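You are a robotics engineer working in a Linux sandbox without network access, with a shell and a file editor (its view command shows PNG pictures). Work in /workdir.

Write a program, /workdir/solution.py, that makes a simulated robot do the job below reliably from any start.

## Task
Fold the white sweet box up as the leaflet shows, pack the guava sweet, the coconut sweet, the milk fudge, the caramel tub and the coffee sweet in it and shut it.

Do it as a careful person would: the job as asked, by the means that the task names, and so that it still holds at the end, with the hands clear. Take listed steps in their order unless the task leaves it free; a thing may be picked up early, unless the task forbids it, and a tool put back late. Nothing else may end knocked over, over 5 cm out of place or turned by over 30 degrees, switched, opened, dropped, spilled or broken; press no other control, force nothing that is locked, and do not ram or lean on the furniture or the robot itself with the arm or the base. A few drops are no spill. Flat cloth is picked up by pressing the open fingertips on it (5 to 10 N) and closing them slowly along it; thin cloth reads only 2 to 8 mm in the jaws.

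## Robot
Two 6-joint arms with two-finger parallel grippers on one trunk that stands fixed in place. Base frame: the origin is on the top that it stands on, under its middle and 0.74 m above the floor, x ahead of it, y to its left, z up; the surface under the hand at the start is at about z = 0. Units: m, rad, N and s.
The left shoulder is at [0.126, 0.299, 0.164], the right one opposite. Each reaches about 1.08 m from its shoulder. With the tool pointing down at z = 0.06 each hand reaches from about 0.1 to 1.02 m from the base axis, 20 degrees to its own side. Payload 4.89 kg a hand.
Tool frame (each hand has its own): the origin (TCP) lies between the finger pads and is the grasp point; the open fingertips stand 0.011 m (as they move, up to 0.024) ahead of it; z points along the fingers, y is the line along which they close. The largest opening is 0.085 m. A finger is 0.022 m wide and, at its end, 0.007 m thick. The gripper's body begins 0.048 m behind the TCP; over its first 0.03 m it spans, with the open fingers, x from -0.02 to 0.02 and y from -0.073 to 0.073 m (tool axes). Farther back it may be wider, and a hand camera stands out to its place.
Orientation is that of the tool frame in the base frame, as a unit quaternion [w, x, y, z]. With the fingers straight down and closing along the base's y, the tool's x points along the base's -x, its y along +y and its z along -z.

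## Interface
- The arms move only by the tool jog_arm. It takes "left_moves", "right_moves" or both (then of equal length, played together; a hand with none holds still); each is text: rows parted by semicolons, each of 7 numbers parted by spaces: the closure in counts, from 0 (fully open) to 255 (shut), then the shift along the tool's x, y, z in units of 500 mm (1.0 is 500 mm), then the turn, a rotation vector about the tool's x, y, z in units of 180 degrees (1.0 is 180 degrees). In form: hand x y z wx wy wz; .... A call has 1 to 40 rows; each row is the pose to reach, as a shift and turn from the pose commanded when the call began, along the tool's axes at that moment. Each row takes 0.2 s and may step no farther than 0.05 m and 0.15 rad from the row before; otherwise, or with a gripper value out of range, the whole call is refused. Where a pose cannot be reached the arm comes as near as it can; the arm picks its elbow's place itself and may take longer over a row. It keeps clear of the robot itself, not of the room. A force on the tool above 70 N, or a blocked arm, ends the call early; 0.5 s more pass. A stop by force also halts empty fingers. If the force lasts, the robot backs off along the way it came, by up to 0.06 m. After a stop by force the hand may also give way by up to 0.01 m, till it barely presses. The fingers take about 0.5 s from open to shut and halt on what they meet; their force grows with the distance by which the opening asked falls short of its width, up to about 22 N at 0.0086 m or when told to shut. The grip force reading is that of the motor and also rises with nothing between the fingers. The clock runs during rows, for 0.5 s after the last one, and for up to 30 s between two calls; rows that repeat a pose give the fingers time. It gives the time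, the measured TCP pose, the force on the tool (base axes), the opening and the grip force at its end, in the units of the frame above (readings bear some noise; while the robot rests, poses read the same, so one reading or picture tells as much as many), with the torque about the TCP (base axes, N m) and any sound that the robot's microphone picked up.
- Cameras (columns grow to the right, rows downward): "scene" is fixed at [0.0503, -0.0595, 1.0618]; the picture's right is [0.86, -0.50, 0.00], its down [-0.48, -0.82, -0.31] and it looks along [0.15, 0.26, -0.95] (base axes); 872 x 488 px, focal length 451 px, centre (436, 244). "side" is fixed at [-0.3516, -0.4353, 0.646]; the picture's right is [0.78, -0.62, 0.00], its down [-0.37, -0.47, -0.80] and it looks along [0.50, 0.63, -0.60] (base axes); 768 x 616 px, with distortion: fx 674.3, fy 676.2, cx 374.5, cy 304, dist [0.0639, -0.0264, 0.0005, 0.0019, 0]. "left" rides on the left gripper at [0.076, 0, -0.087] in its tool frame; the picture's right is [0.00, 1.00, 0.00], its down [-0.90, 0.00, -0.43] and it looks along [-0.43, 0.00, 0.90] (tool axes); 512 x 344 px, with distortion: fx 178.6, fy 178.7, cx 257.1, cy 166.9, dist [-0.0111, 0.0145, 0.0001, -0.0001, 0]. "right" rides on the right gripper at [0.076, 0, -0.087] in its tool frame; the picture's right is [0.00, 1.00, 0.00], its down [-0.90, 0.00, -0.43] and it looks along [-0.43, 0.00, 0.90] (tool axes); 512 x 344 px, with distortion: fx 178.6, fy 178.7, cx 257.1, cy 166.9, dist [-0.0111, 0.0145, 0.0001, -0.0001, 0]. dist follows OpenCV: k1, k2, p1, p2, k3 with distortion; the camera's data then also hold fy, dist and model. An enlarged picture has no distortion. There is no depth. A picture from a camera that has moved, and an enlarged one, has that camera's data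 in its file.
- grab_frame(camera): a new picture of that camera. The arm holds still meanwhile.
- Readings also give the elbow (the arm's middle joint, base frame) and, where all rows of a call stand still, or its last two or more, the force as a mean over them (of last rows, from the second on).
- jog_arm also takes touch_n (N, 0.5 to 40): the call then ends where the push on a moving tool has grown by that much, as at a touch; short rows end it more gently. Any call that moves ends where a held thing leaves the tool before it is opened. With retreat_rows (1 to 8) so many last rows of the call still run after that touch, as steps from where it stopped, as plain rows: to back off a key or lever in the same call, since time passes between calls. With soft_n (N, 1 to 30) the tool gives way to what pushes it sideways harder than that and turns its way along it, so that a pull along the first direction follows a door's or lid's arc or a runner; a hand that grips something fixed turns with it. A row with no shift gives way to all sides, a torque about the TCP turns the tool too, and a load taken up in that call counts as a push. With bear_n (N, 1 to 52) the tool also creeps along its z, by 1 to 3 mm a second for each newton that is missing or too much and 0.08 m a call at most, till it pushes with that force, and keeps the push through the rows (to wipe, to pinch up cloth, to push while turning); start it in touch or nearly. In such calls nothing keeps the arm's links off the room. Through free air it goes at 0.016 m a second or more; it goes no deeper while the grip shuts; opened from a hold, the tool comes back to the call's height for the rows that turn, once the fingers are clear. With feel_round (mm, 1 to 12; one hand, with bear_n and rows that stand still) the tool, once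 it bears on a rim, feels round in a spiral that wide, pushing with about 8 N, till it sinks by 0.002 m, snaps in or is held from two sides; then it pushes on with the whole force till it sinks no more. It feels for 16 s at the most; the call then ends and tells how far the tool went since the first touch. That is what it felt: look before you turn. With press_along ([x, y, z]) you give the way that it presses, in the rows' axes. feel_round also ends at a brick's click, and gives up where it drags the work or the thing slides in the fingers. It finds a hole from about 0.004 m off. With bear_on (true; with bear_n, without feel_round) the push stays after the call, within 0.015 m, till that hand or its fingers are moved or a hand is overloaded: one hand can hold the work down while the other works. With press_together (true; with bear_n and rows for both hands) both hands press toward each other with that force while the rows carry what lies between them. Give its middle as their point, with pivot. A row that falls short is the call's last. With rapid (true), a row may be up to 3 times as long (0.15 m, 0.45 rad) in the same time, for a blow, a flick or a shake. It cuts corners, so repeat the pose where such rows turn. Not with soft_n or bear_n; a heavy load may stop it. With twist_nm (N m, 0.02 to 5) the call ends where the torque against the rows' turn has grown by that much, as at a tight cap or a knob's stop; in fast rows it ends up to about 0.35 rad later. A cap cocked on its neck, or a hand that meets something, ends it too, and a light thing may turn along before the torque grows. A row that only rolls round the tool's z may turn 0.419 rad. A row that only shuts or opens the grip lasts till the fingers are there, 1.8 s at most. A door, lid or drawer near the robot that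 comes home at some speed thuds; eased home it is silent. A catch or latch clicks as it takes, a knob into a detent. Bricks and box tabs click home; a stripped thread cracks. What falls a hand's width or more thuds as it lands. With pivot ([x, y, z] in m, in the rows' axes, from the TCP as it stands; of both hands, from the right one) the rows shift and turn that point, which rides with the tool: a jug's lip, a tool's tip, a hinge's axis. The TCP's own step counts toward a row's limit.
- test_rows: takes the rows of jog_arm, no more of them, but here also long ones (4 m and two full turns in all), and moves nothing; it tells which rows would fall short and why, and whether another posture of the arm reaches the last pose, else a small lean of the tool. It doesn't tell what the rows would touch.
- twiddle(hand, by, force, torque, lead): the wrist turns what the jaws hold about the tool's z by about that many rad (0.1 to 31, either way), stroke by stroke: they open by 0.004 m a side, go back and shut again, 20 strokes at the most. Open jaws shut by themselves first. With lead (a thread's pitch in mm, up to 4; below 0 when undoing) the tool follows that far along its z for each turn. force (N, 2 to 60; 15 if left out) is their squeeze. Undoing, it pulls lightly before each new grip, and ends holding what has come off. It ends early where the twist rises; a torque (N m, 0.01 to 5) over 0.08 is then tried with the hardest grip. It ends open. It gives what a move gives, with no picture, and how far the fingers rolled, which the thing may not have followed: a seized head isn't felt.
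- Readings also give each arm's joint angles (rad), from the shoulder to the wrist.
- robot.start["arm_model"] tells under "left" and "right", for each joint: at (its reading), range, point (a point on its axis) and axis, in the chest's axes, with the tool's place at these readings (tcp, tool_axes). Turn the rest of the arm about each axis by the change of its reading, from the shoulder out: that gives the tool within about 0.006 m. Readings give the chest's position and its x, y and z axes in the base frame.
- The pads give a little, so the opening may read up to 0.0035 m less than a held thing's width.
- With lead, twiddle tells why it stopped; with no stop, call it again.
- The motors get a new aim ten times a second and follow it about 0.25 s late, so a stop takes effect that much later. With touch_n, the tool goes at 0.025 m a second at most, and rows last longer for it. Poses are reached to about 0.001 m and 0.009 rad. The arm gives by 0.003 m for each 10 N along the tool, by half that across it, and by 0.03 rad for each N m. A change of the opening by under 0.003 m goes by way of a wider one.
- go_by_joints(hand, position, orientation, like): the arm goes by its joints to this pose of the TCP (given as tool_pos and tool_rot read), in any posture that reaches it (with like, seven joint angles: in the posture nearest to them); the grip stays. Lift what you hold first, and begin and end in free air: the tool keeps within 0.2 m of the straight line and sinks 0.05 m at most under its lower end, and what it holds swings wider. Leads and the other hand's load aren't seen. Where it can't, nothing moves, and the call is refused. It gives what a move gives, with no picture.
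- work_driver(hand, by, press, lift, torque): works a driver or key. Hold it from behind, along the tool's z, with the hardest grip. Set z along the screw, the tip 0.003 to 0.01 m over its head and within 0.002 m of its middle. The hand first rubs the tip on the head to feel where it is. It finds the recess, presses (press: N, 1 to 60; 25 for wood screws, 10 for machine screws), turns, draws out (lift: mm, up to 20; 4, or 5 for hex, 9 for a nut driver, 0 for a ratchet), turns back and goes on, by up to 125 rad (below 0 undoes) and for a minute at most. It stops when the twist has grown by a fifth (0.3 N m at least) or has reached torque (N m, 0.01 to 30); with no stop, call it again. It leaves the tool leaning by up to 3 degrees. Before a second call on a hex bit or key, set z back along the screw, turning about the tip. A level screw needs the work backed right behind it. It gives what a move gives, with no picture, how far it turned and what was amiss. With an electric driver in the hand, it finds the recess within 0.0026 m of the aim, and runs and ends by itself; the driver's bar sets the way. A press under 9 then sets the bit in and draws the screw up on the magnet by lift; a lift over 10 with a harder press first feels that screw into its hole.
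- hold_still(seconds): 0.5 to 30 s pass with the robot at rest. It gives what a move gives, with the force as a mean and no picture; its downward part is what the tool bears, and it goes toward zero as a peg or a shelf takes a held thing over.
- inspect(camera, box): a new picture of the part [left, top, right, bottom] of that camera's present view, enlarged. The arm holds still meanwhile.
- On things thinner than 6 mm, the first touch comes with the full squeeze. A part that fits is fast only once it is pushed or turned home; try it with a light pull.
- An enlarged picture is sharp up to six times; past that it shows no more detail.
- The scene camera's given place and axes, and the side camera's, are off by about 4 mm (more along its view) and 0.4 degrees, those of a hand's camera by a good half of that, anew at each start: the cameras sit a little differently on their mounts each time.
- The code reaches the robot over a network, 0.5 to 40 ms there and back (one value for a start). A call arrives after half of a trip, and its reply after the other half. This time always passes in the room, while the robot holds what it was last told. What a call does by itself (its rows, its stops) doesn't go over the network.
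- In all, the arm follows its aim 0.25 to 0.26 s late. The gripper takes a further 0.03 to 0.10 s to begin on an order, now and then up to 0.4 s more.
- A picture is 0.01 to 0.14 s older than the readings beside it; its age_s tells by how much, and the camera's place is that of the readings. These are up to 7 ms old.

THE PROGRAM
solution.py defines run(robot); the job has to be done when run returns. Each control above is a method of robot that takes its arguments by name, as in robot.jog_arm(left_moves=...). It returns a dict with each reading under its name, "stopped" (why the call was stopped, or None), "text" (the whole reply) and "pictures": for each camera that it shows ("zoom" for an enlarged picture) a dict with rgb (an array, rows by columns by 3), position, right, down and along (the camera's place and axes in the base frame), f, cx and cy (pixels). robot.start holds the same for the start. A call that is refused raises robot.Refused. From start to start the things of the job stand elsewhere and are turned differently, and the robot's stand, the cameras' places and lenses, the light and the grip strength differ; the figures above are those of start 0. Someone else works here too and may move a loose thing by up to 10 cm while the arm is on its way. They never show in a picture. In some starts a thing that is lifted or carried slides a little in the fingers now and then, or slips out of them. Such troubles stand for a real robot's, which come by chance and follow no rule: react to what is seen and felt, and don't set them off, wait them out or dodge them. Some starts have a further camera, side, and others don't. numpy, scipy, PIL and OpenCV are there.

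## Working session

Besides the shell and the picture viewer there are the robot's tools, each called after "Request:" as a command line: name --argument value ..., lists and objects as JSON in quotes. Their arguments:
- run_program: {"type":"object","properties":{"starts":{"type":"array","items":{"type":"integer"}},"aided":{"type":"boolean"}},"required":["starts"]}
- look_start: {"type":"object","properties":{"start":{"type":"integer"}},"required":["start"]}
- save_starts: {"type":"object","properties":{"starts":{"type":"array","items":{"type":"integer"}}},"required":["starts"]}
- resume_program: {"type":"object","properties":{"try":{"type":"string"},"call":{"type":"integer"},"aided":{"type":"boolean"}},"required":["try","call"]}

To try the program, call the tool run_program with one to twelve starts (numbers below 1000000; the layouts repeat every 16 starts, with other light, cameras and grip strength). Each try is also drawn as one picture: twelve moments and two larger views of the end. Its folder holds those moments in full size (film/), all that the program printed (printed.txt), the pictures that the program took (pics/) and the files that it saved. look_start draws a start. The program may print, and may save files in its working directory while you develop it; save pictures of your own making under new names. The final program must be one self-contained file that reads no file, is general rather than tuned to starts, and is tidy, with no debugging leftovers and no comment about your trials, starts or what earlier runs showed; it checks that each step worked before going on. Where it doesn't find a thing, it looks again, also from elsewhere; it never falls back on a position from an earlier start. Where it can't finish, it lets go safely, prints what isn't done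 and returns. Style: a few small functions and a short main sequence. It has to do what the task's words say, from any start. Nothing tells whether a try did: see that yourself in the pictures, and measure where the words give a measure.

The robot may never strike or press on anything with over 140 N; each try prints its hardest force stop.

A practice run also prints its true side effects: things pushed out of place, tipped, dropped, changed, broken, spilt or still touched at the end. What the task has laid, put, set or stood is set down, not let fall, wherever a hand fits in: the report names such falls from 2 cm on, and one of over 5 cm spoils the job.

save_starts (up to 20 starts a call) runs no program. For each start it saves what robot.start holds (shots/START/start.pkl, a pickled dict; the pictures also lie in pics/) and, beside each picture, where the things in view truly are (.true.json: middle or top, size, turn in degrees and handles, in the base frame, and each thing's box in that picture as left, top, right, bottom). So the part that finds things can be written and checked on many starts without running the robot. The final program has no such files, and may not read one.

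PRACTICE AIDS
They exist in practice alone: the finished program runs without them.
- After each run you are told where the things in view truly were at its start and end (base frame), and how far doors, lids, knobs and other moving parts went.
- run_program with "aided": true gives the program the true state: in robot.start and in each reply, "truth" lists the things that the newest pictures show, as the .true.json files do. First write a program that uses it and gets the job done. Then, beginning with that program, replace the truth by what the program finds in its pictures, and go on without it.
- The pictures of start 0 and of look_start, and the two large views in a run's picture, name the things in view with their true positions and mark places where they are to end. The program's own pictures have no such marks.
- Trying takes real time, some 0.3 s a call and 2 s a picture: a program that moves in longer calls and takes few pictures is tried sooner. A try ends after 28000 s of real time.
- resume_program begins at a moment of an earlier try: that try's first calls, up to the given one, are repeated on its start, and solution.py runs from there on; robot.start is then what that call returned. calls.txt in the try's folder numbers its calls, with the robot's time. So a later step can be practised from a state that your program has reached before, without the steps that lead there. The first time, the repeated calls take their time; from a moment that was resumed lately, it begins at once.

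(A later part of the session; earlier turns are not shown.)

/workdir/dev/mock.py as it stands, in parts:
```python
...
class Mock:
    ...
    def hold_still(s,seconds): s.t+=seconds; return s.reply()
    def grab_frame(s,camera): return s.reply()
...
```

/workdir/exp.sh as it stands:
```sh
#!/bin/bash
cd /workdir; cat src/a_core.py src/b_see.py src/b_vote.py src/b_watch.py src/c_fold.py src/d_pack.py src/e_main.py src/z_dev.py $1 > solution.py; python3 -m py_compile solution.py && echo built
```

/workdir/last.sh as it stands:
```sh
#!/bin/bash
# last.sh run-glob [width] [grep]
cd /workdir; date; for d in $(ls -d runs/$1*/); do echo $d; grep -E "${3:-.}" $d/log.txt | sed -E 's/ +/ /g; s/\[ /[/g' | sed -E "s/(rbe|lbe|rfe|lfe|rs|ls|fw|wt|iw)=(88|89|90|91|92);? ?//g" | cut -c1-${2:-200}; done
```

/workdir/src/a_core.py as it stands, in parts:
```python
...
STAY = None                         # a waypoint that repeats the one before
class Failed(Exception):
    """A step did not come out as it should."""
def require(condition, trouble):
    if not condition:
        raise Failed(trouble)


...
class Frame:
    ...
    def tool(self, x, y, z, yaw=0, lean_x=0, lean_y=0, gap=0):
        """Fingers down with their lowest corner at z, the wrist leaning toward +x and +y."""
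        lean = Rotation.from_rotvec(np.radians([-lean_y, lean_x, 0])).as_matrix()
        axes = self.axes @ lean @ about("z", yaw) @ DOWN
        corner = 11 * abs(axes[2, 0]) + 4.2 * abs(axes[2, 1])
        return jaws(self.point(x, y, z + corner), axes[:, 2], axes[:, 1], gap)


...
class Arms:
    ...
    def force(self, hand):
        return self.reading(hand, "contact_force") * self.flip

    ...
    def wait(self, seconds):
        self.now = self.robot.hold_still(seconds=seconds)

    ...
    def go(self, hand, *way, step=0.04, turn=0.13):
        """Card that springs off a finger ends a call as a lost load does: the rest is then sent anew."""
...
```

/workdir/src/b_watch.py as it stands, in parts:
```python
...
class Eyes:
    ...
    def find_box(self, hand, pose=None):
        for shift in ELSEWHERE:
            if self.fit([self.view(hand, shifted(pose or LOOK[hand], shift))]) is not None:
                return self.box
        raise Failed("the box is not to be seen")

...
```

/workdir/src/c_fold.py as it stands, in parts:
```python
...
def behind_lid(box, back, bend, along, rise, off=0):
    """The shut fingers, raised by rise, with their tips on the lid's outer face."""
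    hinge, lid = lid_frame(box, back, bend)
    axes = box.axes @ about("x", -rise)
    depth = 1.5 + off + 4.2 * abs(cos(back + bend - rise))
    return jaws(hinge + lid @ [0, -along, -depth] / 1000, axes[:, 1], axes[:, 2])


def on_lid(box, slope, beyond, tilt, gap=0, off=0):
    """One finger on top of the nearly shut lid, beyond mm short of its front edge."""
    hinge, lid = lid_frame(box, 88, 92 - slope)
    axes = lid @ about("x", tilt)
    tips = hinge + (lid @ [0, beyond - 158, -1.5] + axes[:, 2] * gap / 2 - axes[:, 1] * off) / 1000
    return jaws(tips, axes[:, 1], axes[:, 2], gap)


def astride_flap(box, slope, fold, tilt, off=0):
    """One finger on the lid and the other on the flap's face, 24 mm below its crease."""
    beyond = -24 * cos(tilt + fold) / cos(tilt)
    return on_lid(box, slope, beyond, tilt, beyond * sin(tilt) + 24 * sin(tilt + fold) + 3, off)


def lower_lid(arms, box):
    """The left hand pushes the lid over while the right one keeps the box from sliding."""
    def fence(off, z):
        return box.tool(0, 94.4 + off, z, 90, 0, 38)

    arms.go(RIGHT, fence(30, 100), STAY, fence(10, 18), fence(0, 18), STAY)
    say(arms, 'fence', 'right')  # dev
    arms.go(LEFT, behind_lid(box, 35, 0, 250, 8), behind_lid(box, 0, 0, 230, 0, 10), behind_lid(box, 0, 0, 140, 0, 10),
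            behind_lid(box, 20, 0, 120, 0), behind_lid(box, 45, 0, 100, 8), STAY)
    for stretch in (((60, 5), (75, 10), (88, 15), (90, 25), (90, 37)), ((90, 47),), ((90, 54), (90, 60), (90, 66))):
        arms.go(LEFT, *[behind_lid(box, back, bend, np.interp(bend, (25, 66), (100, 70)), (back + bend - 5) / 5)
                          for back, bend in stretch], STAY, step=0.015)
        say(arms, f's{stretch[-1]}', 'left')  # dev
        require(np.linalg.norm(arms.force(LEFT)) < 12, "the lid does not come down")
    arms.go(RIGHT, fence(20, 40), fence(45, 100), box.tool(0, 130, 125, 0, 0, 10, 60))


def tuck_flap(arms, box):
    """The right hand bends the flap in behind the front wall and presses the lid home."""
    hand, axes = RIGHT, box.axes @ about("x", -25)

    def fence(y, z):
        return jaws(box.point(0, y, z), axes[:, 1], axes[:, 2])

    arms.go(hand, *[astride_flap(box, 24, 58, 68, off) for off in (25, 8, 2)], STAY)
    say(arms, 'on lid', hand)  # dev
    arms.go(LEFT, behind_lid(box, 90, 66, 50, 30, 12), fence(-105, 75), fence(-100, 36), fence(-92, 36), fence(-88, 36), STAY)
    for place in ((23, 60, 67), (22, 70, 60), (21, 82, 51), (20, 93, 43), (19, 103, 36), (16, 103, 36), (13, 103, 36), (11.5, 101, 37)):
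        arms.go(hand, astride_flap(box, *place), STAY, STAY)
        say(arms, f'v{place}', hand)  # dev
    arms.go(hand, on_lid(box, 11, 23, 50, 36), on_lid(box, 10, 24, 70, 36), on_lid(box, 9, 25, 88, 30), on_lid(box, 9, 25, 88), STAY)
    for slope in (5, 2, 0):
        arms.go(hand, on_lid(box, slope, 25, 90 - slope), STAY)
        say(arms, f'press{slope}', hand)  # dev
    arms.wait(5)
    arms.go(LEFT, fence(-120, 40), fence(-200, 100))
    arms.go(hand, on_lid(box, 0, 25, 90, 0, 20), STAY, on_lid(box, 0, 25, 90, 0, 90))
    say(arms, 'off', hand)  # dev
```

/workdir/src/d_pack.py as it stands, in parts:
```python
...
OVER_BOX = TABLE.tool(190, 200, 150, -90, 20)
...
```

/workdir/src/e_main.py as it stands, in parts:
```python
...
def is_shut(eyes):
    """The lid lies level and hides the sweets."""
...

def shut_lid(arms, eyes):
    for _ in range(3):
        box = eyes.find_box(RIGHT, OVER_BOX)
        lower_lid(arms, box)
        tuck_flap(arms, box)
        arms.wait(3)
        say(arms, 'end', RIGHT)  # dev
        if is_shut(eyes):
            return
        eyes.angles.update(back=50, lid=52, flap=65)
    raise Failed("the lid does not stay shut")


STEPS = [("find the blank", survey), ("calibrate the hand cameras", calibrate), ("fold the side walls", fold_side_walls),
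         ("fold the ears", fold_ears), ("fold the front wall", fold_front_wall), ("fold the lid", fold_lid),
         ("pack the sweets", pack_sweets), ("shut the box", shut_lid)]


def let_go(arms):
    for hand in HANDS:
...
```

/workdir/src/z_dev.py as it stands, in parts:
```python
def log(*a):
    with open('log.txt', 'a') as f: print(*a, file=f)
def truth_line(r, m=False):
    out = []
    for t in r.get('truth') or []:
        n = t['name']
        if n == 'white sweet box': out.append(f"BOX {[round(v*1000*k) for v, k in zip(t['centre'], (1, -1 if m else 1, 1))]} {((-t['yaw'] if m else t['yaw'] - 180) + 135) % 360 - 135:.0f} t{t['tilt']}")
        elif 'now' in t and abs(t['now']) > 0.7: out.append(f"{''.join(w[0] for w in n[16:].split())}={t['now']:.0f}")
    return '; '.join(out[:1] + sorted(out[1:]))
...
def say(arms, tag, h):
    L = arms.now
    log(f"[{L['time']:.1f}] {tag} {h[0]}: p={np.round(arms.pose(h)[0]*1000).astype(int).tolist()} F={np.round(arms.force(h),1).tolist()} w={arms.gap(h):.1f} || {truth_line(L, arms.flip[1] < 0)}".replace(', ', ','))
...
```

View /workdir/runs/057_start16/film.png

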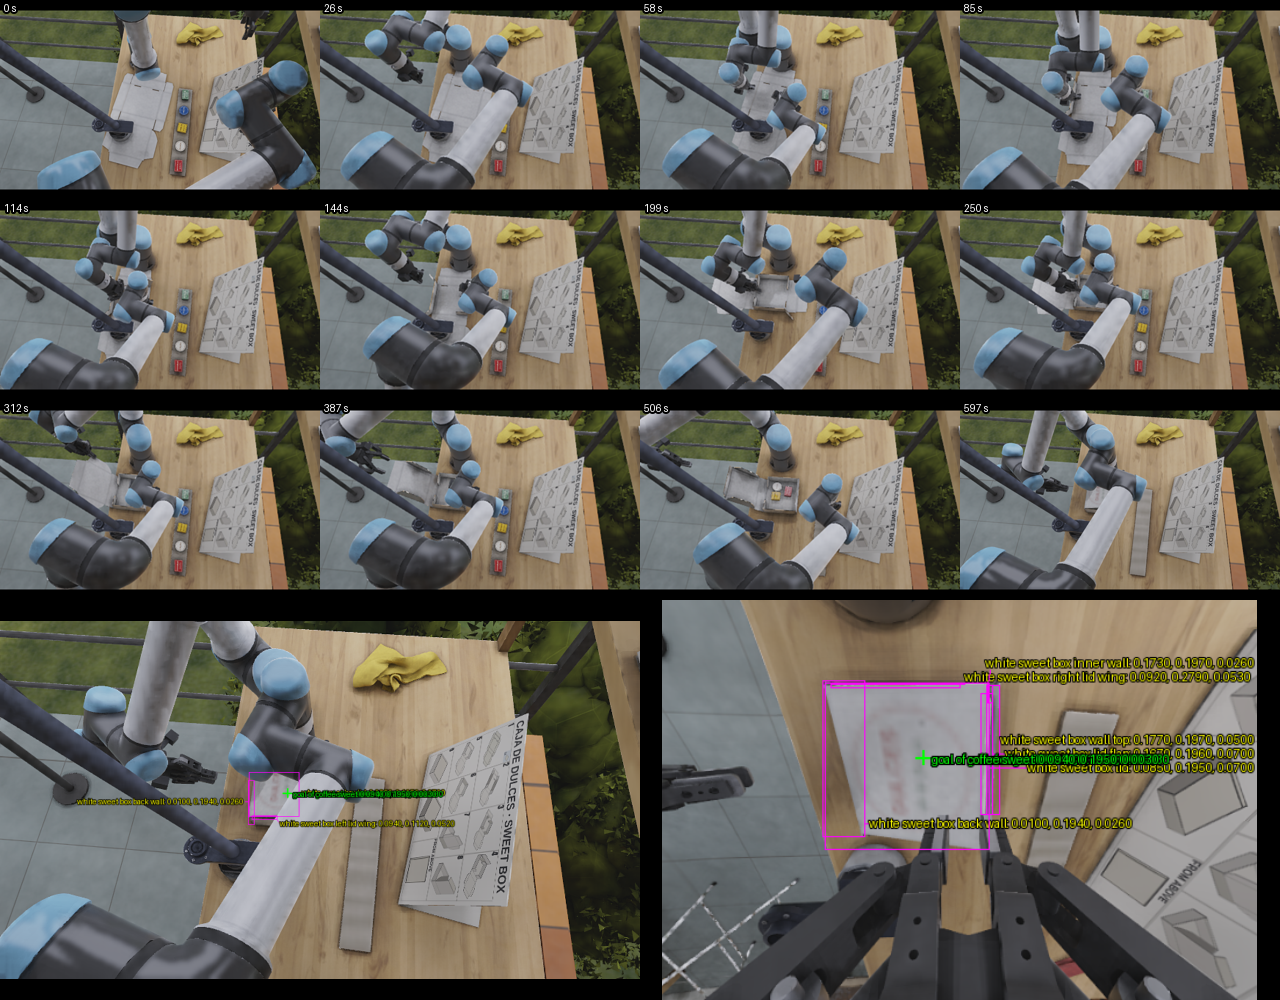

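```bash
cd /workdir && for d in runs/056_* runs/057_*; do echo $d; grep -E "see shut_lid \[|v\(19|v\(16|v\(13|v\(11|press" $d/log.txt | sed -E 's/ (fw|lbe|rbe|lfe|rfe|ls|rs|llw|rlw)=[0-9]+;?//g; s/\[[0-9.]+\] //' | cut -c1-150; done
```

```text
runs/056_start13
see shut_lid [90,193,-88] d0.2 q1.00 n250 err [-0.4,1.0,0.5]
v(19,103,36) r: p=[160,196,106] F=[3.1,0.7,1.6] w=32.9 || BOX [90,192,2] -89 t0; bw=87; iw=90; l=75; lf=94; wt=89
v(16,103,36) r: p=[163,196,98] F=[3.4,-0.3,1.0] w=32.9 || BOX [91,192,2] -89 t0; bw=87; iw=90; l=78; lf=94; wt=89
v(13,103,36) r: p=[165,195,90] F=[2.9,-0.1,1.5] w=32.9 || BOX [91,192,2] -89 t0; bw=87; iw=90; l=82; lf=93; wt=89
v(11.5,101,37) r: p=[166,195,87] F=[3.2,0.5,1.1] w=32.9 || BOX [91,192,2] -89 t0; bw=87; iw=90; l=83; lf=92; wt=89
press5 r: p=[137,195,88] F=[0.4,0.3,1.7] w=0.0 || BOX [93,192,2] -89 t0; bw=87; iw=90; l=88; lf=90; wt=89
press2 r: p=[137,195,81] F=[0.8,0.0,1.3] w=0.0 || BOX [93,192,2] -89 t0; bw=87; iw=90; l=90; lf=89; wt=89
press0 r: p=[137,195,77] F=[0.2,0.2,1.2] w=0.0 || BOX [93,192,2] -89 t0; bw=87; iw=90; l=92; lf=87; wt=89
see shut_lid [93,193,-88] d0.2 q1.00 n345 err [-0.1,1.0,0.7]
runs/056_start3
see shut_lid [86,195,-89] d0.2 q1.00 n229 err [-0.7,0.9,-0.2]
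v(19,103,36) r: p=[155,196,106] F=[3.3,-0.2,1.4] w=32.7 || BOX [86,194,2] -89 t0; bw=87; iw=91; l=75; lf=94; wt=88
v(16,103,36) r: p=[158,196,98] F=[3.8,-0.7,0.9] w=32.7 || BOX [86,194,2] -89 t0; bw=87; iw=91; l=78; lf=93; wt=88
v(13,103,36) r: p=[160,196,90] F=[3.7,-1.2,1.2] w=32.7 || BOX [86,194,2] -89 t0; bw=87; iw=91; l=81; lf=94; wt=88
v(11.5,101,37) r: p=[161,196,86] F=[3.0,-0.4,1.8] w=32.7 || BOX [86,194,2] -89 t0; bw=87; iw=91; l=83; lf=92; wt=88
press5 r: p=[132,195,87] F=[-0.7,-0.2,0.4] w=0.2 || BOX [88,194,2] -89 t0; bw=87; iw=91; l=88; lf=90; wt=88
press2 r: p=[133,196,80] F=[0.0,0.5,1.0] w=0.2 || BOX [88,195,2] -89 t0; bw=87; iw=91; l=91; lf=88; wt=89
press0 r: p=[133,196,76] F=[0.2,1.1,0.6] w=0.2 || BOX [88,195,2] -89 t0; bw=88; iw=91; l=93; lf=87; wt=88
see shut_lid [88,194,-89] d0.2 q1.00 n308 err [-0.3,-0.6,0.3]
runs/056_start9
see shut_lid [85,194,-90] d0.2 q0.94 n278 err [-1.9,0.1,0.2]
v(19,103,36) r: p=[154,195,106] F=[3.4,0.3,1.2] w=32.4 || BOX [86,194,2] -90 t0; bw=87; iw=94; l=75; lf=98; wt=86
v(16,103,36) r: p=[157,195,98] F=[3.8,0.4,1.5] w=32.7 || BOX [86,194,2] -90 t0; bw=87; iw=94; l=78; lf=97; wt=86
v(13,103,36) r: p=[160,196,90] F=[3.8,0.4,0.8] w=32.5 || BOX [86,194,2] -90 t0; bw=87; iw=94; l=81; lf=96; wt=86
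v(11.5,101,37) r: p=[160,196,86] F=[3.0,-0.6,1.4] w=32.5 || BOX [86,194,2] -90 t0; bw=87; iw=94; l=82; lf=95; wt=86
press5 r: p=[132,195,87] F=[-0.4,-0.9,-0.3] w=0.2 || BOX [88,194,2] -90 t0; bw=87; iw=94; l=88; lf=90; wt=86
press2 r: p=[132,195,81] F=[0.3,1.3,0.4] w=0.2 || BOX [88,194,2] -90 t0; bw=87; iw=94; l=90; lf=89; wt=86
press0 r: p=[132,195,77] F=[0.3,-0.6,0.9] w=0.2 || BOX [88,194,2] -90 t0; bw=87; iw=94; l=92; lf=87; wt=86
see shut_lid [87,194,-90] d0.2 q1.00 n357 err [-1.4,-0.3,0.1]
runs/057_start16
see shut_lid [86,195,-89] d0.2 q1.00 n223 err [0.6,1.0,-0.2]
v(19,103,36) r: p=[154,196,106] F=[3.2,0.7,1.1] w=32.3 || BOX [84,194,2] -89 t0; bw=87; iw=92; l=75; lf=92; wt=88
v(16,103,36) r: p=[157,195,98] F=[2.9,-1.6,0.0] w=32.3 || BOX [85,194,2] -89 t0; bw=87; iw=92; l=78; lf=92; wt=88
v(13,103,36) r: p=[160,196,93] F=[3.0,0.5,7.4] w=33.3 || BOX [85,194,2] -89 t0; bw=87; iw=91; l=79; lf=90; wt=88
v(11.5,101,37) r: p=[161,196,91] F=[0.6,-3.5,15.3] w=35.5 || BOX [85,194,2] -89 t0; bw=87; iw=91; l=79; lf=90; wt=88
press5 r: p=[141,197,110] F=[22.2,-9.8,50.4] w=14.2 || BOX [83,196,1] -89 t0; bw=86; iw=84; l=80; lf=89; wt=95
runs/057_start17
see shut_lid [87,193,-89] d0.2 q1.00 n248 err [-0.1,-0.1,0.5]
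v(19,103,36) r: p=[155,194,106] F=[3.6,-0.3,1.0] w=32.1 || BOX [86,192,2] -90 t0; bw=87; iw=93; l=75; lf=94; wt=86
v(16,103,36) r: p=[158,193,98] F=[2.5,0.1,0.3] w=32.1 || BOX [86,192,2] -90 t0; bw=87; iw=93; l=78; lf=94; wt=86
v(13,103,36) r: p=[161,193,91] F=[2.4,0.1,1.1] w=32.1 || BOX [87,192,2] -90 t0; bw=87; iw=93; l=81; lf=94; wt=86
v(11.5,101,37) r: p=[162,193,86] F=[2.1,-0.2,0.6] w=32.1 || BOX [87,192,2] -90 t0; bw=87; iw=93; l=83; lf=92; wt=86
press5 r: p=[133,194,88] F=[-0.4,0.3,0.4] w=0.0 || BOX [88,192,2] -90 t0; bw=87; iw=93; l=88; lf=90; wt=86
press2 r: p=[135,194,81] F=[-0.9,-0.1,0.2] w=0.0 || BOX [88,192,2] -90 t0; bw=87; iw=93; l=90; lf=89; wt=86
press0 r: p=[135,194,76] F=[0.4,-1.0,0.3] w=0.0 || BOX [88,192,2] -90 t0; bw=87; iw=93; l=92; lf=87; wt=86
runs/057_start18
see shut_lid [85,195,-90] d0.2 q0.99 n227 err [-0.1,-0.4,0.1]
v(19,103,36) r: p=[154,194,106] F=[3.7,0.1,1.0] w=33.0 || BOX [84,195,2] -90 t0; bw=88; iw=92; l=75; lf=93; wt=88
v(16,103,36) r: p=[157,194,98] F=[2.3,1.6,1.6] w=33.0 || BOX [84,195,2] -90 t0; bw=88; iw=92; l=78; lf=93; wt=88
v(13,103,36) r: p=[159,194,88] F=[3.1,-0.1,0.6] w=33.0 || BOX [85,195,2] -90 t0; bw=87; iw=92; l=82; lf=93; wt=88
v(11.5,101,37) r: p=[160,195,85] F=[2.5,-0.1,1.5] w=32.5 || BOX [85,195,2] -90 t0; bw=87; iw=92; lf=92; wt=88
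press5 r: p=[131,194,87] F=[0.2,-0.4,0.2] w=0.3 || BOX [87,195,2] -90 t0; bw=87; iw=92; l=88; lf=90; wt=88
press2 r: p=[132,194,81] F=[0.1,0.3,0.6] w=0.3 || BOX [87,195,2] -90 t0; bw=87; iw=92; l=91; lf=88; wt=88
press0 r: p=[132,194,76] F=[-0.6,0.0,0.7] w=0.3 || BOX [87,195,2] -90 t0; bw=87; iw=92; l=92; lf=87; wt=88
runs/057_start20
see shut_lid [78,195,-90] d0.2 q0.99 n240 err [-1.5,1.0,0.4]
v(19,103,36) r: p=[148,196,107] F=[3.9,-1.3,1.5] w=32.2 || BOX [79,194,2] -89 t0; bw=87; iw=92; l=75; lf=94; wt=87
v(16,103,36) r: p=[151,196,99] F=[2.2,0.0,0.3] w=32.2 || BOX [79,194,2] -89 t0; bw=87; iw=92; l=78; lf=93; wt=87
v(13,103,36) r: p=[153,196,90] F=[3.1,0.9,1.1] w=32.2 || BOX [79,194,2] -89 t0; bw=86; iw=92; l=82; lf=94; wt=87
v(11.5,101,37) r: p=[154,196,86] F=[3.7,0.0,1.1] w=32.2 || BOX [79,194,2] -89 t0; bw=86; iw=92; l=83; lf=94; wt=87
press5 r: p=[126,195,88] F=[0.8,0.7,1.0] w=0.0 || BOX [81,194,2] -90 t0; bw=87; iw=92; l=88; lf=90; wt=87
press2 r: p=[126,196,81] F=[0.2,-0.6,-0.5] w=0.0 || BOX [81,194,2] -90 t0; bw=87; iw=92; l=90; lf=89; wt=87
press0 r: p=[126,196,77] F=[0.2,-0.2,1.5] w=0.0 || BOX [81,194,2] -90 t0; bw=87; iw=92; l=92; lf=87; wt=87
runs/057_start21
see shut_lid [88,193,-89] d0.2 q0.99 n272 err [0.9,0.6,0.2]
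v(19,103,36) r: p=[158,194,106] F=[2.2,0.7,0.9] w=32.3 || BOX [87,192,2] -89 t0; bw=87; iw=92; l=75; lf=91; wt=87
v(16,103,36) r: p=[160,195,97] F=[2.7,-1.0,0.5] w=32.3 || BOX [88,193,2] -89 t0; bw=87; iw=92; l=79; lf=92; wt=87
v(13,103,36) r: p=[162,195,88] F=[2.8,0.6,1.0] w=32.3 || BOX [88,192,2] -89 t0; bw=87; iw=92; l=82; lf=92; wt=87
v(11.5,101,37) r: p=[163,194,85] F=[1.8,0.9,1.4] w=32.2 || BOX [88,192,2] -89 t0; bw=87; iw=92; lf=92; wt=87
press5 r: p=[134,194,86] F=[0.3,-0.6,0.8] w=0.0 || BOX [91,193,2] -89 t0; bw=87; iw=92; l=89; lf=90; wt=87
press2 r: p=[135,195,80] F=[0.2,0.3,0.7] w=0.0 || BOX [91,193,2] -89 t0; bw=87; iw=92; l=91; lf=88; wt=87
press0 r: p=[135,195,75] F=[0.3,-0.3,0.9] w=0.0 || BOX [91,193,2] -89 t0; bw=88; iw=92; l=93; lf=87; wt=87
runs/057_start22
see shut_lid [88,194,-89] d0.2 q0.99 n247 err [1.1,0.0,0.1]
v(19,103,36) r: p=[157,195,106] F=[4.2,0.7,1.2] w=32.1 || BOX [87,194,2] -89 t0; bw=88; iw=91; l=74; lf=95; wt=88
v(16,103,36) r: p=[160,196,99] F=[2.8,-0.2,0.6] w=32.1 || BOX [88,194,2] -89 t0; bw=88; iw=91; l=77; lf=94; wt=88
v(13,103,36) r: p=[163,196,91] F=[3.7,-0.5,0.5] w=32.1 || BOX [88,195,2] -89 t0; bw=88; iw=91; l=80; lf=93; wt=88
v(11.5,101,37) r: p=[163,195,86] F=[2.7,0.5,0.1] w=32.1 || BOX [88,194,2] -89 t0; bw=88; iw=91; l=82; lf=93; wt=88
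press5 r: p=[134,195,88] F=[-0.3,0.1,0.8] w=0.3 || BOX [91,195,2] -89 t0; bw=87; iw=91; l=88; lf=90; wt=88
press2 r: p=[135,195,81] F=[0.2,-0.3,0.5] w=0.3 || BOX [91,195,2] -89 t0; bw=87; iw=91; l=91; lf=89; wt=88
press0 r: p=[135,195,76] F=[0.6,0.7,0.8] w=0.3 || BOX [91,195,2] -89 t0; bw=88; iw=91; l=93; lf=87; wt=88
runs/057_start23
see shut_lid [84,194,-89] d0.2 q1.00 n206 err [-0.8,1.0,-0.2]
v(19,103,36) r: p=[153,194,106] F=[2.9,-0.7,1.0] w=32.1 || BOX [85,193,2] -89 t0; bw=86; iw=94; l=76; lf=95; wt=85
v(16,103,36) r: p=[156,194,98] F=[4.0,0.0,1.6] w=32.4 || BOX [85,193,2] -90 t0; bw=86; iw=94; l=79; lf=95; wt=85
v(13,103,36) r: p=[159,195,89] F=[3.6,-0.4,0.3] w=32.3 || BOX [85,193,2] -89 t0; bw=86; iw=94; l=82; lf=93; wt=85
v(11.5,101,37) r: p=[160,195,85] F=[3.5,0.0,-0.1] w=32.3 || BOX [85,193,2] -89 t0; bw=87; iw=94; lf=92; wt=85
press5 r: p=[131,193,86] F=[0.1,-0.2,0.1] w=0.0 || BOX [87,193,2] -89 t0; bw=87; iw=94; l=88; lf=90; wt=85
press2 r: p=[133,194,80] F=[-0.2,0.6,0.4] w=0.0 || BOX [87,193,2] -89 t0; bw=87; iw=94; l=91; lf=88; wt=85
press0 r: p=[133,194,76] F=[-0.1,0.0,0.8] w=0.0 || BOX [87,193,2] -89 t0; bw=87; iw=94; l=92; lf=87; wt=85
runs/057_start28
see shut_lid [84,196,-89] d0.2 q1.00 n230 err [-0.2,-1.5,-0.5]
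v(19,103,36) r: p=[152,196,106] F=[4.4,-1.1,1.2] w=32.5 || BOX [84,197,2] -89 t0; bw=87; iw=91; l=75; lf=97; wt=88
v(16,103,36) r: p=[155,196,98] F=[3.7,-0.3,1.1] w=32.5 || BOX [84,196,2] -90 t0; bw=87; iw=91; l=78; lf=97; wt=88
v(13,103,36) r: p=[158,196,90] F=[3.1,0.2,0.7] w=32.5 || BOX [85,196,2] -90 t0; bw=87; iw=91; l=81; lf=97; wt=88
v(11.5,101,37) r: p=[159,196,87] F=[3.8,0.0,0.1] w=32.5 || BOX [85,196,2] -90 t0; bw=87; iw=91; l=82; lf=96; wt=88
press5 r: p=[130,196,87] F=[-0.1,0.3,-0.3] w=0.1 || BOX [86,196,2] -90 t0; bw=87; iw=91; l=88; lf=90; wt=88
press2 r: p=[130,196,81] F=[-0.4,-0.5,1.7] w=0.1 || BOX [86,196,2] -90 t0; bw=87; iw=91; l=91; lf=89; wt=88
press0 r: p=[130,196,76] F=[-0.3,0.6,1.3] w=0.1 || BOX [86,196,2] -90 t0; bw=87; iw=91; l=92; lf=87; wt=88
```

```bash
cd /workdir && python3 - <<'EOF'
p='src/c_fold.py'; s=open(p).read()
old=s[s.index("    for place in ((23, 60, 67), (22, 70, 60)"):s.index("    arms.go(hand, on_lid(box, 11, 23, 50, 36)")]
new='''    for place in ((23, 60, 67), (22, 70, 60), (21, 82, 51), (20, 95, 43)):
        arms.go(hand, astride_flap(box, *place), STAY, STAY)
        say(arms, f'v{place}', hand)  # dev
    for fold in FOLDS:
        for slope in (19, 16, 13, 11.5):
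            arms.go(hand, astride_flap(box, slope, fold, 36), STAY, STAY)
            say(arms, f'v{slope, fold}', hand)  # dev
        if arms.force(hand)[2] < 5:
            break
    require(arms.force(hand)[2] < 5, "the flap lands on the front wall")
'''
s=s.replace(old,new)
s=s.replace('''        say(arms, f'press{slope}', hand)  # dev
''','''        say(arms, f'press{slope}', hand)  # dev
        require(arms.force(hand)[2] < 12, "the lid does not go home")
''')
s=s.replace("def tuck_flap(","FOLDS = (111, 119, 127)\n\n\ndef tuck_flap(")
open(p,'w').write(s)
p='src/e_main.py'; s=open(p).read()
old=s[s.index("def shut_lid(arms, eyes):"):s.index("STEPS = [")]
new='''def shut_lid(arms, eyes):
    for _ in range(3):
        box = eyes.find_box(RIGHT, OVER_BOX)
        try:
            lower_lid(arms, box)
            tuck_flap(arms, box)
        except Failed as trouble:
            print(f"Trying again: {trouble}.")
            log('RETRY', trouble)  # dev
            let_go(arms)
        arms.wait(3)
        say(arms, 'end', RIGHT)  # dev
        if is_shut(eyes):
            return
        eyes.angles.update(back=50, lid=52, flap=60)
    raise Failed("the lid does not stay shut")


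'''
s=s.replace(old,new); open(p,'w').write(s)
EOF
./exp.sh; grep -n "STEP 7" runs/057_start16/log.txt; awk '$0 ~ /55[2-6]\./' runs/057_start16/calls.txt | cut -c1-120
```

```text
built
167:[554.1] STEP 7
323 553.2 s jog_arm
324 554.1 s jog_arm
325 554.1 s grab_frame
326 555.7 s jog_arm
327 555.7 s grab_frame
```

```bash
cd /workdir && cat > /tmp/x1.py <<'EOF'

class _F:
    n = 0
    def __iter__(self):
        _F.n += 1
        return iter((88,) if _F.n == 1 else (92, 111, 119))
FOLDS = _F()
EOF
./exp.sh /tmp/x1.py
```

```text
built
```

Request:
resume_program --try "057_start16" --call 324 --aided true

```text
start 16: the program ran to its end; ended at 652 s after 45 calls; force stops 0; side effects: none; picture: runs/058_start16/film.png
truly, at the start (base frame, m): white sweet box middle [0.09, 0.171, 0.002], turned 170.0 degrees; guava sweet middle [0.292, -0.143, 0.018], turned 91.0 degrees; white sweet box inside top [0.09, 0.169, 0.003], turned 170.0 degrees; coconut sweet middle [0.297, -0.053, 0.018], turned 87.0 degrees; milk fudge middle [0.301, 0.037, 0.018], turned 81.0 degrees; caramel tub middle [0.306, 0.127, 0.018], turned 87.0 degrees; coffee sweet middle [0.311, 0.217, 0.018], turned 90.0 degrees; sweet box leaflet middle [0.523, 0.116, 0.133], turned -101.0 degrees; yellow face cloth middle [0.356, 0.613, 0.02], its own corners [[0.258, 0.627, 0.003], [0.335, 0.555, 0.003], [0.529, 0.632, 0.003], [0.325, 0.723, 0.005]], 34% lying open; sweets board middle [0.301, 0.037, 0.005], turned 87.0 degrees; white sweet box left back ear middle [0.186, 0.045, 0.002], turned to 0.0 degrees (shut 90.0, open 0.0)
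truly, at the end (base frame, m): white sweet box middle [0.085, 0.194, 0.002], turned 91.0 degrees; guava sweet middle [0.115, 0.222, 0.012], turned 87.0 degrees; white sweet box inside top [0.084, 0.194, 0.003], turned 91.0 degrees; coconut sweet middle [0.053, 0.244, 0.012], turned 88.0 degrees; milk fudge middle [0.053, 0.191, 0.012], turned 92.0 degrees; caramel tub middle [0.053, 0.14, 0.012], turned 88.0 degrees; coffee sweet middle [0.111, 0.163, 0.012], turned 91.0 degrees; white sweet box lid flap middle [0.01, 0.193, 0.205], turned to 54.8 degrees (shut 90.0, open 0.0); white sweet box lid middle [-0.019, 0.192, 0.118], turned to 47.3 degrees (shut 90.0, open 0.0); white sweet box left lid wing middle [0.001, 0.109, 0.118], turned to 100.9 degrees (shut 90.0, open 0.0); white sweet box right lid wing middle [-0.001, 0.276, 0.118], turned to 102.0 degrees (shut 90.0, open 0.0); white sweet box wall top middle [0.166, 0.195, 0.051], turned to 87.4 degrees (shut 90.0, open 0.0); white sweet box back wall middle [-0.014, 0.192, 0.021], turned to 50.8 degrees (shut 90.0, open 0.0); white sweet box left back ear middle [0.007, 0.129, 0.025], turned to 92.3 degrees (shut 90.0, open 0.0); white sweet box right back ear middle [0.005, 0.256, 0.025], turned to 92.7 degrees (shut 90.0, open 0.0); white sweet box front wall middle [0.17, 0.195, 0.026], turned to 89.4 degrees (shut 90.0, open 0.0)
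truly, parts that move: white sweet box left back ear turns from 90 (shut) to 0 (open) degrees: 0 at the start, -78.9 to 172 on the way, 92.3 at the end; white sweet box left lid wing turns from 90 (shut) to 0 (open) degrees: 0 at the start, 0 to 170.4 on the way, 100.9 at the end; white sweet box lid flap turns from 90 (shut) to 0 (open) degrees: 0 at the start, -40.1 to 97.9 on the way, 54.8 at the end; white sweet box lid turns from 90 (shut) to 0 (open) degrees: 0 at the start, -1.4 to 79.7 on the way, 47.3 at the end; white sweet box left front ear turns from 90 (shut) to 0 (open) degrees: -0 at the start, -78.9 to 172 on the way, 89.6 at the end; white sweet box left side turns from 90 (shut) to 0 (open) degrees: 0 at the start, 0 to 161.4 on the way, 91.6 at the end; white sweet box front wall turns from 90 (shut) to 0 (open) degrees: -0 at the start, -0.1 to 90.6 on the way, 89.4 at the end; white sweet box wall top turns from 90 (shut) to 0 (open) degrees: -0 at the start, -0 to 97.7 on the way, 87.4 at the end
Trying again: the flap lands on the front wall.
Trying again: the lid does not come down.
Trying again: the lid does not come down.
Stopped: the lid does not stay shut. Not done: shut the box.
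```

```bash
cd /workdir && ./last.sh 058 170 | sed -E 's/ (fw|lbe|rbe|lfe|rfe|ls|rs)=[0-9]+;?//g'
```

```text
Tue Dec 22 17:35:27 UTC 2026
runs/058_start16/
restored /workdir/runs/057_start16/states.txt 7
[554.1] STEP 7
[555.8] see shut_lid [86,195,-89] d0.2 q1.00 n240 err [0.8,1.0,-0.3]
[560.4] fence r: p=[195,196,44] F=[0.0,-0.5,0.7] w=0.0 || BOX [85,194,2] -89 t0; lf=55; 
[567.9] s(90,37) l: p=[32,194,136] F=[-1.1,-0.8,0.2] w=0.0 || BOX [86,194,2] -89 t0; l=35; lf=54; llw=101; rlw=102; 
[569.0] s(90,47) l: p=[39,195,122] F=[-0.3,-0.1,2.1] w=0.0 || BOX [86,194,2] -89 t0; bw=91; l=45; llw=101; rlw=102; 
[570.4] s(90,66) l: p=[44,194,96] F=[0.1,-0.9,1.1] w=0.0 || BOX [86,194,2] -89 t0; bw=91; l=64; lf=54; rlw=102; 
[575.8] on lid r: p=[138,195,122] F=[0.4,-0.4,0.4] w=57.6 || BOX [86,194,2] -89 t0; bw=90; l=65; lf=55; llw=101; rlw=102; 
[578.9] v(23,60,67) r: p=[138,196,119] F=[-1.6,-0.3,0.2] w=57.1 || BOX [86,194,2] -89 t0; bw=90; l=67; lf=60; rlw=102; 
[580.2] v(22,70,60) r: p=[144,196,117] F=[0.2,0.4,0.8] w=48.1 || BOX [85,194,2] -89 t0; bw=89; l=70; lf=63; 
[581.6] v(21,82,51) r: p=[149,196,114] F=[1.7,0.0,0.6] w=41.3 || BOX [85,194,2] -89 t0; bw=88; l=72; lf=72; 
[582.9] v(20,95,43) r: p=[152,196,110] F=[3.1,0.0,1.6] w=35.7 || BOX [85,194,2] -89 t0; bw=87; l=74; lf=84; 
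[584.2] v(19,88) r: p=[160,195,107] F=[2.6,0.3,0.7] w=33.4 || BOX [86,194,2] -90 t0; bw=87; l=76; lf=80; 
[585.4] v(16,88) r: p=[163,196,100] F=[1.8,0.4,0.2] w=33.4 || BOX [86,194,2] -90 t0; bw=87; l=78; lf=79; 
[587.0] v(13,88) r: p=[167,195,94] F=[3.3,-0.8,8.3] w=34.8 || BOX [86,194,2] -90 t0; bw=86; lf=78; 
[588.1] v(11.5,88) r: p=[168,196,92] F=[1.1,-2.2,16.9] w=37.1 || BOX [86,194,2] -90 t0; bw=86; lf=78; 
RETRY the flap lands on the front wall
[595.9] end r: p=[223,196,148] F=[0.2,0.3,-0.5] w=57.4 || BOX [86,194,2] -89 t0; bw=47; l=45; llw=101; rlw=102; 
[597.5] see shut_lid/is_shut [86,195,-89] d0.3 q1.00 n203 err [0.4,0.8,-0.3]
shut [96.7 92.1 88. ] [1.44 0.87 0.82 1.08 1.05]
[598.7] see shut_lid [86,195,-89] d0.2 q0.90 n217 err [0.2,1.1,-0.4]
[603.3] fence r: p=[195,196,43] F=[-0.4,0.4,-0.5] w=0.0 || BOX [86,194,2] -89 t0; bw=47; l=45; llw=101; rlw=102; 
[611.1] s(90,37) l: p=[31,193,141] F=[-5.8,0.9,19.9] w=0.1 || BOX [86,194,1] -89 t0; l=59; lf=55; llw=105; rlw=106; wt=87
RETRY the lid does not come down
[618.9] end r: p=[247,196,111] F=[0.2,0.0,-0.9] w=19.8 || BOX [86,194,2] -89 t0; l=47; lf=55; llw=101; rlw=102; wt=87
[622.3] see shut_lid/is_shut [86,193,-89] d0.2 q0.99 n223 err [0.3,-0.9,-0.2]
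shut [97.9 91.1 88. ] [1.45 0.87 0.81 1.02 1.04]
[623.5] see shut_lid [86,194,-89] d0.2 q0.98 n243 err [0.4,-0.4,-0.2]
[628.0] fence r: p=[195,195,43] F=[-0.3,-0.2,0.3] w=0.1 || BOX [85,194,2] -89 t0; l=47; lf=55; llw=101; rlw=102; wt=87
[636.1] s(90,37) l: p=[29,191,144] F=[-13.2,3.8,34.8] w=0.0 || BOX [87,194,1] -89 t0; l=59; lf=55; llw=102; rlw=103; wt=87
RETRY the lid does not come down
[643.9] end r: p=[247,195,110] F=[-0.4,-0.4,-0.2] w=19.9 || BOX [85,194,2] -89 t0; l=47; lf=55; llw=101; rlw=102; wt=87
[647.2] see shut_lid/is_shut [86,192,-89] d0.2 q0.99 n225 err [0.8,-1.5,-0.0]
shut [97.7 90.9 88. ] [1.4 0.88 0.82 1.06 1.07]
FAILED the lid does not stay shut
[647.2] end l: p=[-44,191,171] F=[0.7,-0.5,-0.1] w=20.1 || BOX [85,194,2] -89 t0; bw=51; l=47; lf=55; llw=101; rlw=102; wt=87
[647.2] end r: p=[197,200,174] F=[-0.8,0.7,-0.4] w=0.1 || BOX [85,194,2] -89 t0; bw=51; l=47; lf=55; llw=101; rlw=102; wt=87
```

```bash
cd /workdir && python3 - <<'EOF'
p='src/c_fold.py'; s=open(p).read()
old=s[s.index("def lower_lid(arms, box):"):s.index("FOLDS = ")]
new='''# (back wall's angle, lid's bend, finger's distance from the lid's hinge), in stretches between checks
FIRST_SWING = (((35, 0, 250), (-2, 0, 230), (-3, 0, 140), (20, 0, 120), (45, 0, 100)),
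               ((60, 5, 100), (75, 10, 100), (88, 15, 100), (90, 25, 100), (90, 37, 91)), ((90, 47, 84),),
               ((90, 54, 79), (90, 60, 74), (90, 66, 70)))
LATER_SWING = (((35, 0, 250), (30, 10, 70), (45, 30, 22)), ((55, 48, 18), (70, 53, 18)), ((80, 57, 18), (90, 62, 18)))


def lower_lid(arms, box, swing):
    """The left hand pushes the lid over while the right one keeps the box from sliding."""
    def fence(off, z):
        return box.tool(0, 94.4 + off, z, 90, 0, 38)

    arms.go(RIGHT, fence(30, 100), STAY, fence(10, 18), fence(0, 18), STAY)
    say(arms, 'fence', 'right')  # dev
    for stretch, step in zip(swing, (0.04, 0.015, 0.015, 0.015)):
        arms.go(LEFT, *[behind_lid(box, back, bend, along, max(0, back + bend - 5) / 5) for back, bend, along in stretch], STAY, step=step)
        say(arms, f's{stretch[-1]}', 'left')  # dev
        require(np.linalg.norm(arms.force(LEFT)) < 12, "the lid does not come down")
    arms.go(RIGHT, fence(20, 40), fence(45, 100), box.tool(0, 130, 125, 0, 0, 10, 60))


'''
s=s.replace(old,new)
open(p,'w').write(s)
p='src/e_main.py'; s=open(p).read()
s=s.replace('''    for _ in range(3):
        box = eyes.find_box(RIGHT, OVER_BOX)
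        try:
            lower_lid(arms, box)''','''    for swing in (FIRST_SWING, LATER_SWING, LATER_SWING):
        box = eyes.find_box(RIGHT, OVER_BOX)
        try:
            lower_lid(arms, box, swing)''').replace("back=50, lid=52, flap=60","back=48, lid=46, flap=55")
open(p,'w').write(s)
EOF
./exp.sh /tmp/x1.py
```

```text
built
```

Request:
resume_program --try "057_start16" --call 324 --aided true

```text
start 16: the program ran to its end; ended at 650 s after 55 calls; force stops 0; side effects: none; picture: runs/059_start16/film.png
truly, at the start (base frame, m): white sweet box middle [0.09, 0.171, 0.002], turned 170.0 degrees; guava sweet middle [0.292, -0.143, 0.018], turned 91.0 degrees; white sweet box inside top [0.09, 0.169, 0.003], turned 170.0 degrees; coconut sweet middle [0.297, -0.053, 0.018], turned 87.0 degrees; milk fudge middle [0.301, 0.037, 0.018], turned 81.0 degrees; caramel tub middle [0.306, 0.127, 0.018], turned 87.0 degrees; coffee sweet middle [0.311, 0.217, 0.018], turned 90.0 degrees; sweet box leaflet middle [0.523, 0.116, 0.133], turned -101.0 degrees; yellow face cloth middle [0.356, 0.613, 0.02], its own corners [[0.258, 0.627, 0.003], [0.335, 0.555, 0.003], [0.529, 0.632, 0.003], [0.325, 0.723, 0.005]], 34% lying open; sweets board middle [0.301, 0.037, 0.005], turned 87.0 degrees; white sweet box left back ear middle [0.186, 0.045, 0.002], turned to 0.0 degrees (shut 90.0, open 0.0)
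truly, at the end (base frame, m): white sweet box middle [0.09, 0.195, 0.002], turned 90.0 degrees; guava sweet middle [0.12, 0.223, 0.012], turned 87.0 degrees; white sweet box inside top [0.088, 0.195, 0.003], turned 90.0 degrees; coconut sweet middle [0.057, 0.246, 0.012], turned 87.0 degrees; milk fudge middle [0.058, 0.192, 0.012], turned 91.0 degrees; caramel tub middle [0.057, 0.142, 0.012], turned 88.0 degrees; coffee sweet middle [0.116, 0.165, 0.012], turned 91.0 degrees; white sweet box wall top middle [0.171, 0.196, 0.051], turned to 88.0 degrees (shut 90.0, open 0.0); white sweet box lid flap middle [0.162, 0.196, 0.03], turned to 87.1 degrees (shut 90.0, open 0.0); white sweet box front wall middle [0.174, 0.196, 0.026], turned to 89.4 degrees (shut 90.0, open 0.0); white sweet box inner wall middle [0.167, 0.196, 0.027], turned to 91.1 degrees (shut 90.0, open 0.0); white sweet box back wall middle [0.004, 0.195, 0.026], turned to 87.5 degrees (shut 90.0, open 0.0); white sweet box lid middle [0.083, 0.195, 0.05], turned to 92.5 degrees (shut 90.0, open 0.0); white sweet box left back ear middle [0.009, 0.131, 0.026], turned to 89.4 degrees (shut 90.0, open 0.0); white sweet box right back ear middle [0.008, 0.259, 0.026], turned to 89.4 degrees (shut 90.0, open 0.0); white sweet box right lid wing middle [0.085, 0.278, 0.032], turned to 101.4 degrees (shut 90.0, open 0.0)
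truly, parts that move: white sweet box left back ear turns from 90 (shut) to 0 (open) degrees: 0 at the start, 0 to 91.9 on the way, 89.4 at the end; white sweet box wall top turns from 90 (shut) to 0 (open) degrees: 87.8 at the start, 87.8 to 88 on the way, 88 at the end; white sweet box left side turns from 90 (shut) to 0 (open) degrees: 90.3 at the start, 90.3 to 90.3 on the way, 90.3 at the end; white sweet box inner wall turns from 90 (shut) to 0 (open) degrees: 91.3 at the start, 91.1 to 91.3 on the way, 91.1 at the end; white sweet box front wall turns from 90 (shut) to 0 (open) degrees: 89.4 at the start, 89.4 to 89.4 on the way, 89.4 at the end; white sweet box right side turns from 90 (shut) to 0 (open) degrees: 90.2 at the start, 90.2 to 90.2 on the way, 90.2 at the end; white sweet box back wall turns from 90 (shut) to 0 (open) degrees: 33.6 at the start, 33.6 to 90.6 on the way, 87.5 at the end; white sweet box right back ear turns from 90 (shut) to 0 (open) degrees: 91.9 at the start, 89.2 to 91.9 on the way, 89.4 at the end
Trying again: the flap lands on the front wall.
The box is folded, packed and shut.
```

```bash
cd /workdir && ./last.sh 059 170 | sed -E 's/ (fw|lbe|rbe|lfe|rfe|ls|rs|llw|rlw)=[0-9]+;?//g' | grep -v "v(2"
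```

```text
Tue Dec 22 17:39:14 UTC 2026
runs/059_start16/
restored /workdir/runs/058_start16/states.txt 7
[554.1] STEP 7
[555.7] see shut_lid [86,195,-89] d0.2 q0.99 n186 err [1.0,1.1,-0.2]
[560.2] fence r: p=[195,196,43] F=[0.0,-0.5,0.7] w=0.0 || BOX [85,194,2] -89 t0; lf=55; 
[563.9] s(45,0,100) l: p=[-131,193,107] F=[-0.4,-0.2,0.7] w=0.0 || BOX [85,194,2] -89 t0; bw=41; l=7; lf=54; 
[567.7] s(90,37,91) l: p=[32,194,136] F=[-0.8,0.1,0.7] w=0.0 || BOX [85,194,2] -89 t0; bw=91; l=35; lf=54; 
[568.9] s(90,47,84) l: p=[39,195,122] F=[-0.8,-0.6,1.7] w=0.0 || BOX [86,194,2] -89 t0; bw=91; l=45; lf=54; 
[570.2] s(90,66,70) l: p=[44,195,96] F=[0.7,0.1,1.3] w=0.0 || BOX [86,194,2] -89 t0; bw=91; l=64; lf=54; 
[575.7] on lid r: p=[137,195,122] F=[0.0,0.2,0.7] w=57.6 || BOX [86,194,2] -89 t0; bw=90; l=65; lf=56; 
[584.1] v(19,88) r: p=[160,196,107] F=[2.4,-0.3,2.1] w=33.1 || BOX [85,194,2] -90 t0; bw=89; l=74; lf=80; 
[585.2] v(16,88) r: p=[163,196,99] F=[1.1,0.8,2.8] w=33.1 || BOX [85,194,2] -89 t0; bw=88; l=77; lf=80; 
[586.9] v(13,88) r: p=[167,196,94] F=[4.5,-0.4,9.3] w=35.9 || BOX [85,194,2] -89 t0; bw=87; l=78; lf=79; 
[588.0] v(11.5,88) r: p=[168,196,92] F=[2.0,-2.3,17.3] w=37.1 || BOX [85,194,2] -89 t0; bw=88; l=78; lf=79; 
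RETRY the flap lands on the front wall
[595.8] end r: p=[223,197,149] F=[0.4,-0.8,-0.4] w=58.0 || BOX [85,194,2] -89 t0; bw=47; l=44; 
[597.4] see shut_lid/is_shut [86,194,-89] d0.3 q0.99 n146 err [1.1,0.0,-0.1]
shut [96.5 92.5 88. ] [1.49 0.87 0.83 1.05 1.09]
[598.5] see shut_lid [86,195,-89] d0.3 q0.96 n199 err [1.2,0.7,-0.2]
[603.1] fence r: p=[195,196,43] F=[-0.5,0.4,-0.5] w=0.0 || BOX [85,194,2] -89 t0; bw=47; l=44; 
[606.2] s(45,30,22) l: p=[-65,193,63] F=[0.2,0.1,-0.3] w=0.1 || BOX [85,194,2] -89 t0; bw=47; l=44; 
[607.8] s(70,53,18) l: p=[-29,193,74] F=[0.2,-0.1,1.7] w=0.1 || BOX [86,194,2] -89 t0; bw=70; l=50; 
[608.9] s(90,62,18) l: p=[-6,193,74] F=[-1.5,-0.3,0.1] w=0.1 || BOX [86,194,2] -89 t0; bw=90; l=59; lf=55; 
[614.4] on lid r: p=[137,195,123] F=[-0.8,0.2,0.3] w=57.5 || BOX [86,194,2] -89 t0; bw=87; l=68; lf=55; 
[622.8] v(19,92) r: p=[159,195,107] F=[2.9,-0.6,1.2] w=33.3 || BOX [86,194,2] -89 t0; bw=86; l=76; lf=83; 
[623.9] v(16,92) r: p=[162,196,99] F=[2.0,0.0,0.2] w=32.7 || BOX [86,194,2] -89 t0; bw=86; l=79; lf=82; 
[625.0] v(13,92) r: p=[165,196,94] F=[3.2,1.8,8.8] w=35.6 || BOX [86,194,2] -89 t0; bw=86; l=79; lf=83; 
[626.2] v(11.5,92) r: p=[166,196,92] F=[-0.2,-2.2,19.8] w=37.8 || BOX [86,194,2] -89 t0; bw=86; l=79; lf=83; 
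 [627.3] ! stopped in row 4 (right hand): the held thing left the tool; the commanded pose is now the measured one
[628.6] v(19,111) r: p=[152,195,106] F=[4.2,0.4,0.9] w=31.5 || BOX [87,195,2] -90 t0; bw=86; l=76; lf=104; 
[629.7] v(16,111) r: p=[155,195,98] F=[2.9,0.7,0.3] w=31.5 || BOX [88,195,2] -90 t0; bw=86; l=78; lf=105; 
[630.9] v(13,111) r: p=[156,195,90] F=[3.3,-0.5,0.6] w=31.5 || BOX [88,195,2] -90 t0; bw=86; l=81; lf=107; 
[632.0] v(11.5,111) r: p=[158,196,85] F=[3.6,-0.3,1.4] w=31.5 || BOX [88,195,2] -90 t0; bw=86; l=83; lf=106; 
[635.5] press5 r: p=[132,195,87] F=[-0.1,0.0,0.8] w=0.0 || BOX [90,195,2] -90 t0; bw=87; l=88; lf=90; 
[636.4] press2 r: p=[132,195,81] F=[0.2,0.0,1.9] w=0.0 || BOX [90,195,2] -90 t0; bw=87; l=91; lf=89; 
[637.3] press0 r: p=[132,195,76] F=[-0.1,0.7,1.1] w=0.0 || BOX [90,195,2] -90 t0; bw=88; l=92; lf=87; 
[645.5] off r: p=[132,195,166] F=[0.5,0.6,-0.1] w=0.0 || BOX [90,195,2] -90 t0; bw=88; l=92; lf=87; 
[649.0] end r: p=[132,195,166] F=[-0.4,0.3,-0.8] w=0.0 || BOX [90,195,2] -90 t0; bw=88; l=92; lf=87; 
[650.4] see shut_lid/is_shut [91,196,-89] d0.2 q1.00 n343 err [0.6,0.6,0.5]
shut [86.1 94. 88. ] [0.01 0.13 0.02 0.01 0.01]
```

```bash
cd /workdir && cat > /tmp/x1.py <<'EOF'

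FOLDS = (120,)
_run = run
def run(robot):
    _run(robot)
    for k in range(4):
        r = robot.hold_still(seconds=30)
        r = robot.grab_frame(camera='right')
        log(k, truth_line(r))
EOF
./exp.sh /tmp/x1.py
```

```text
built
```

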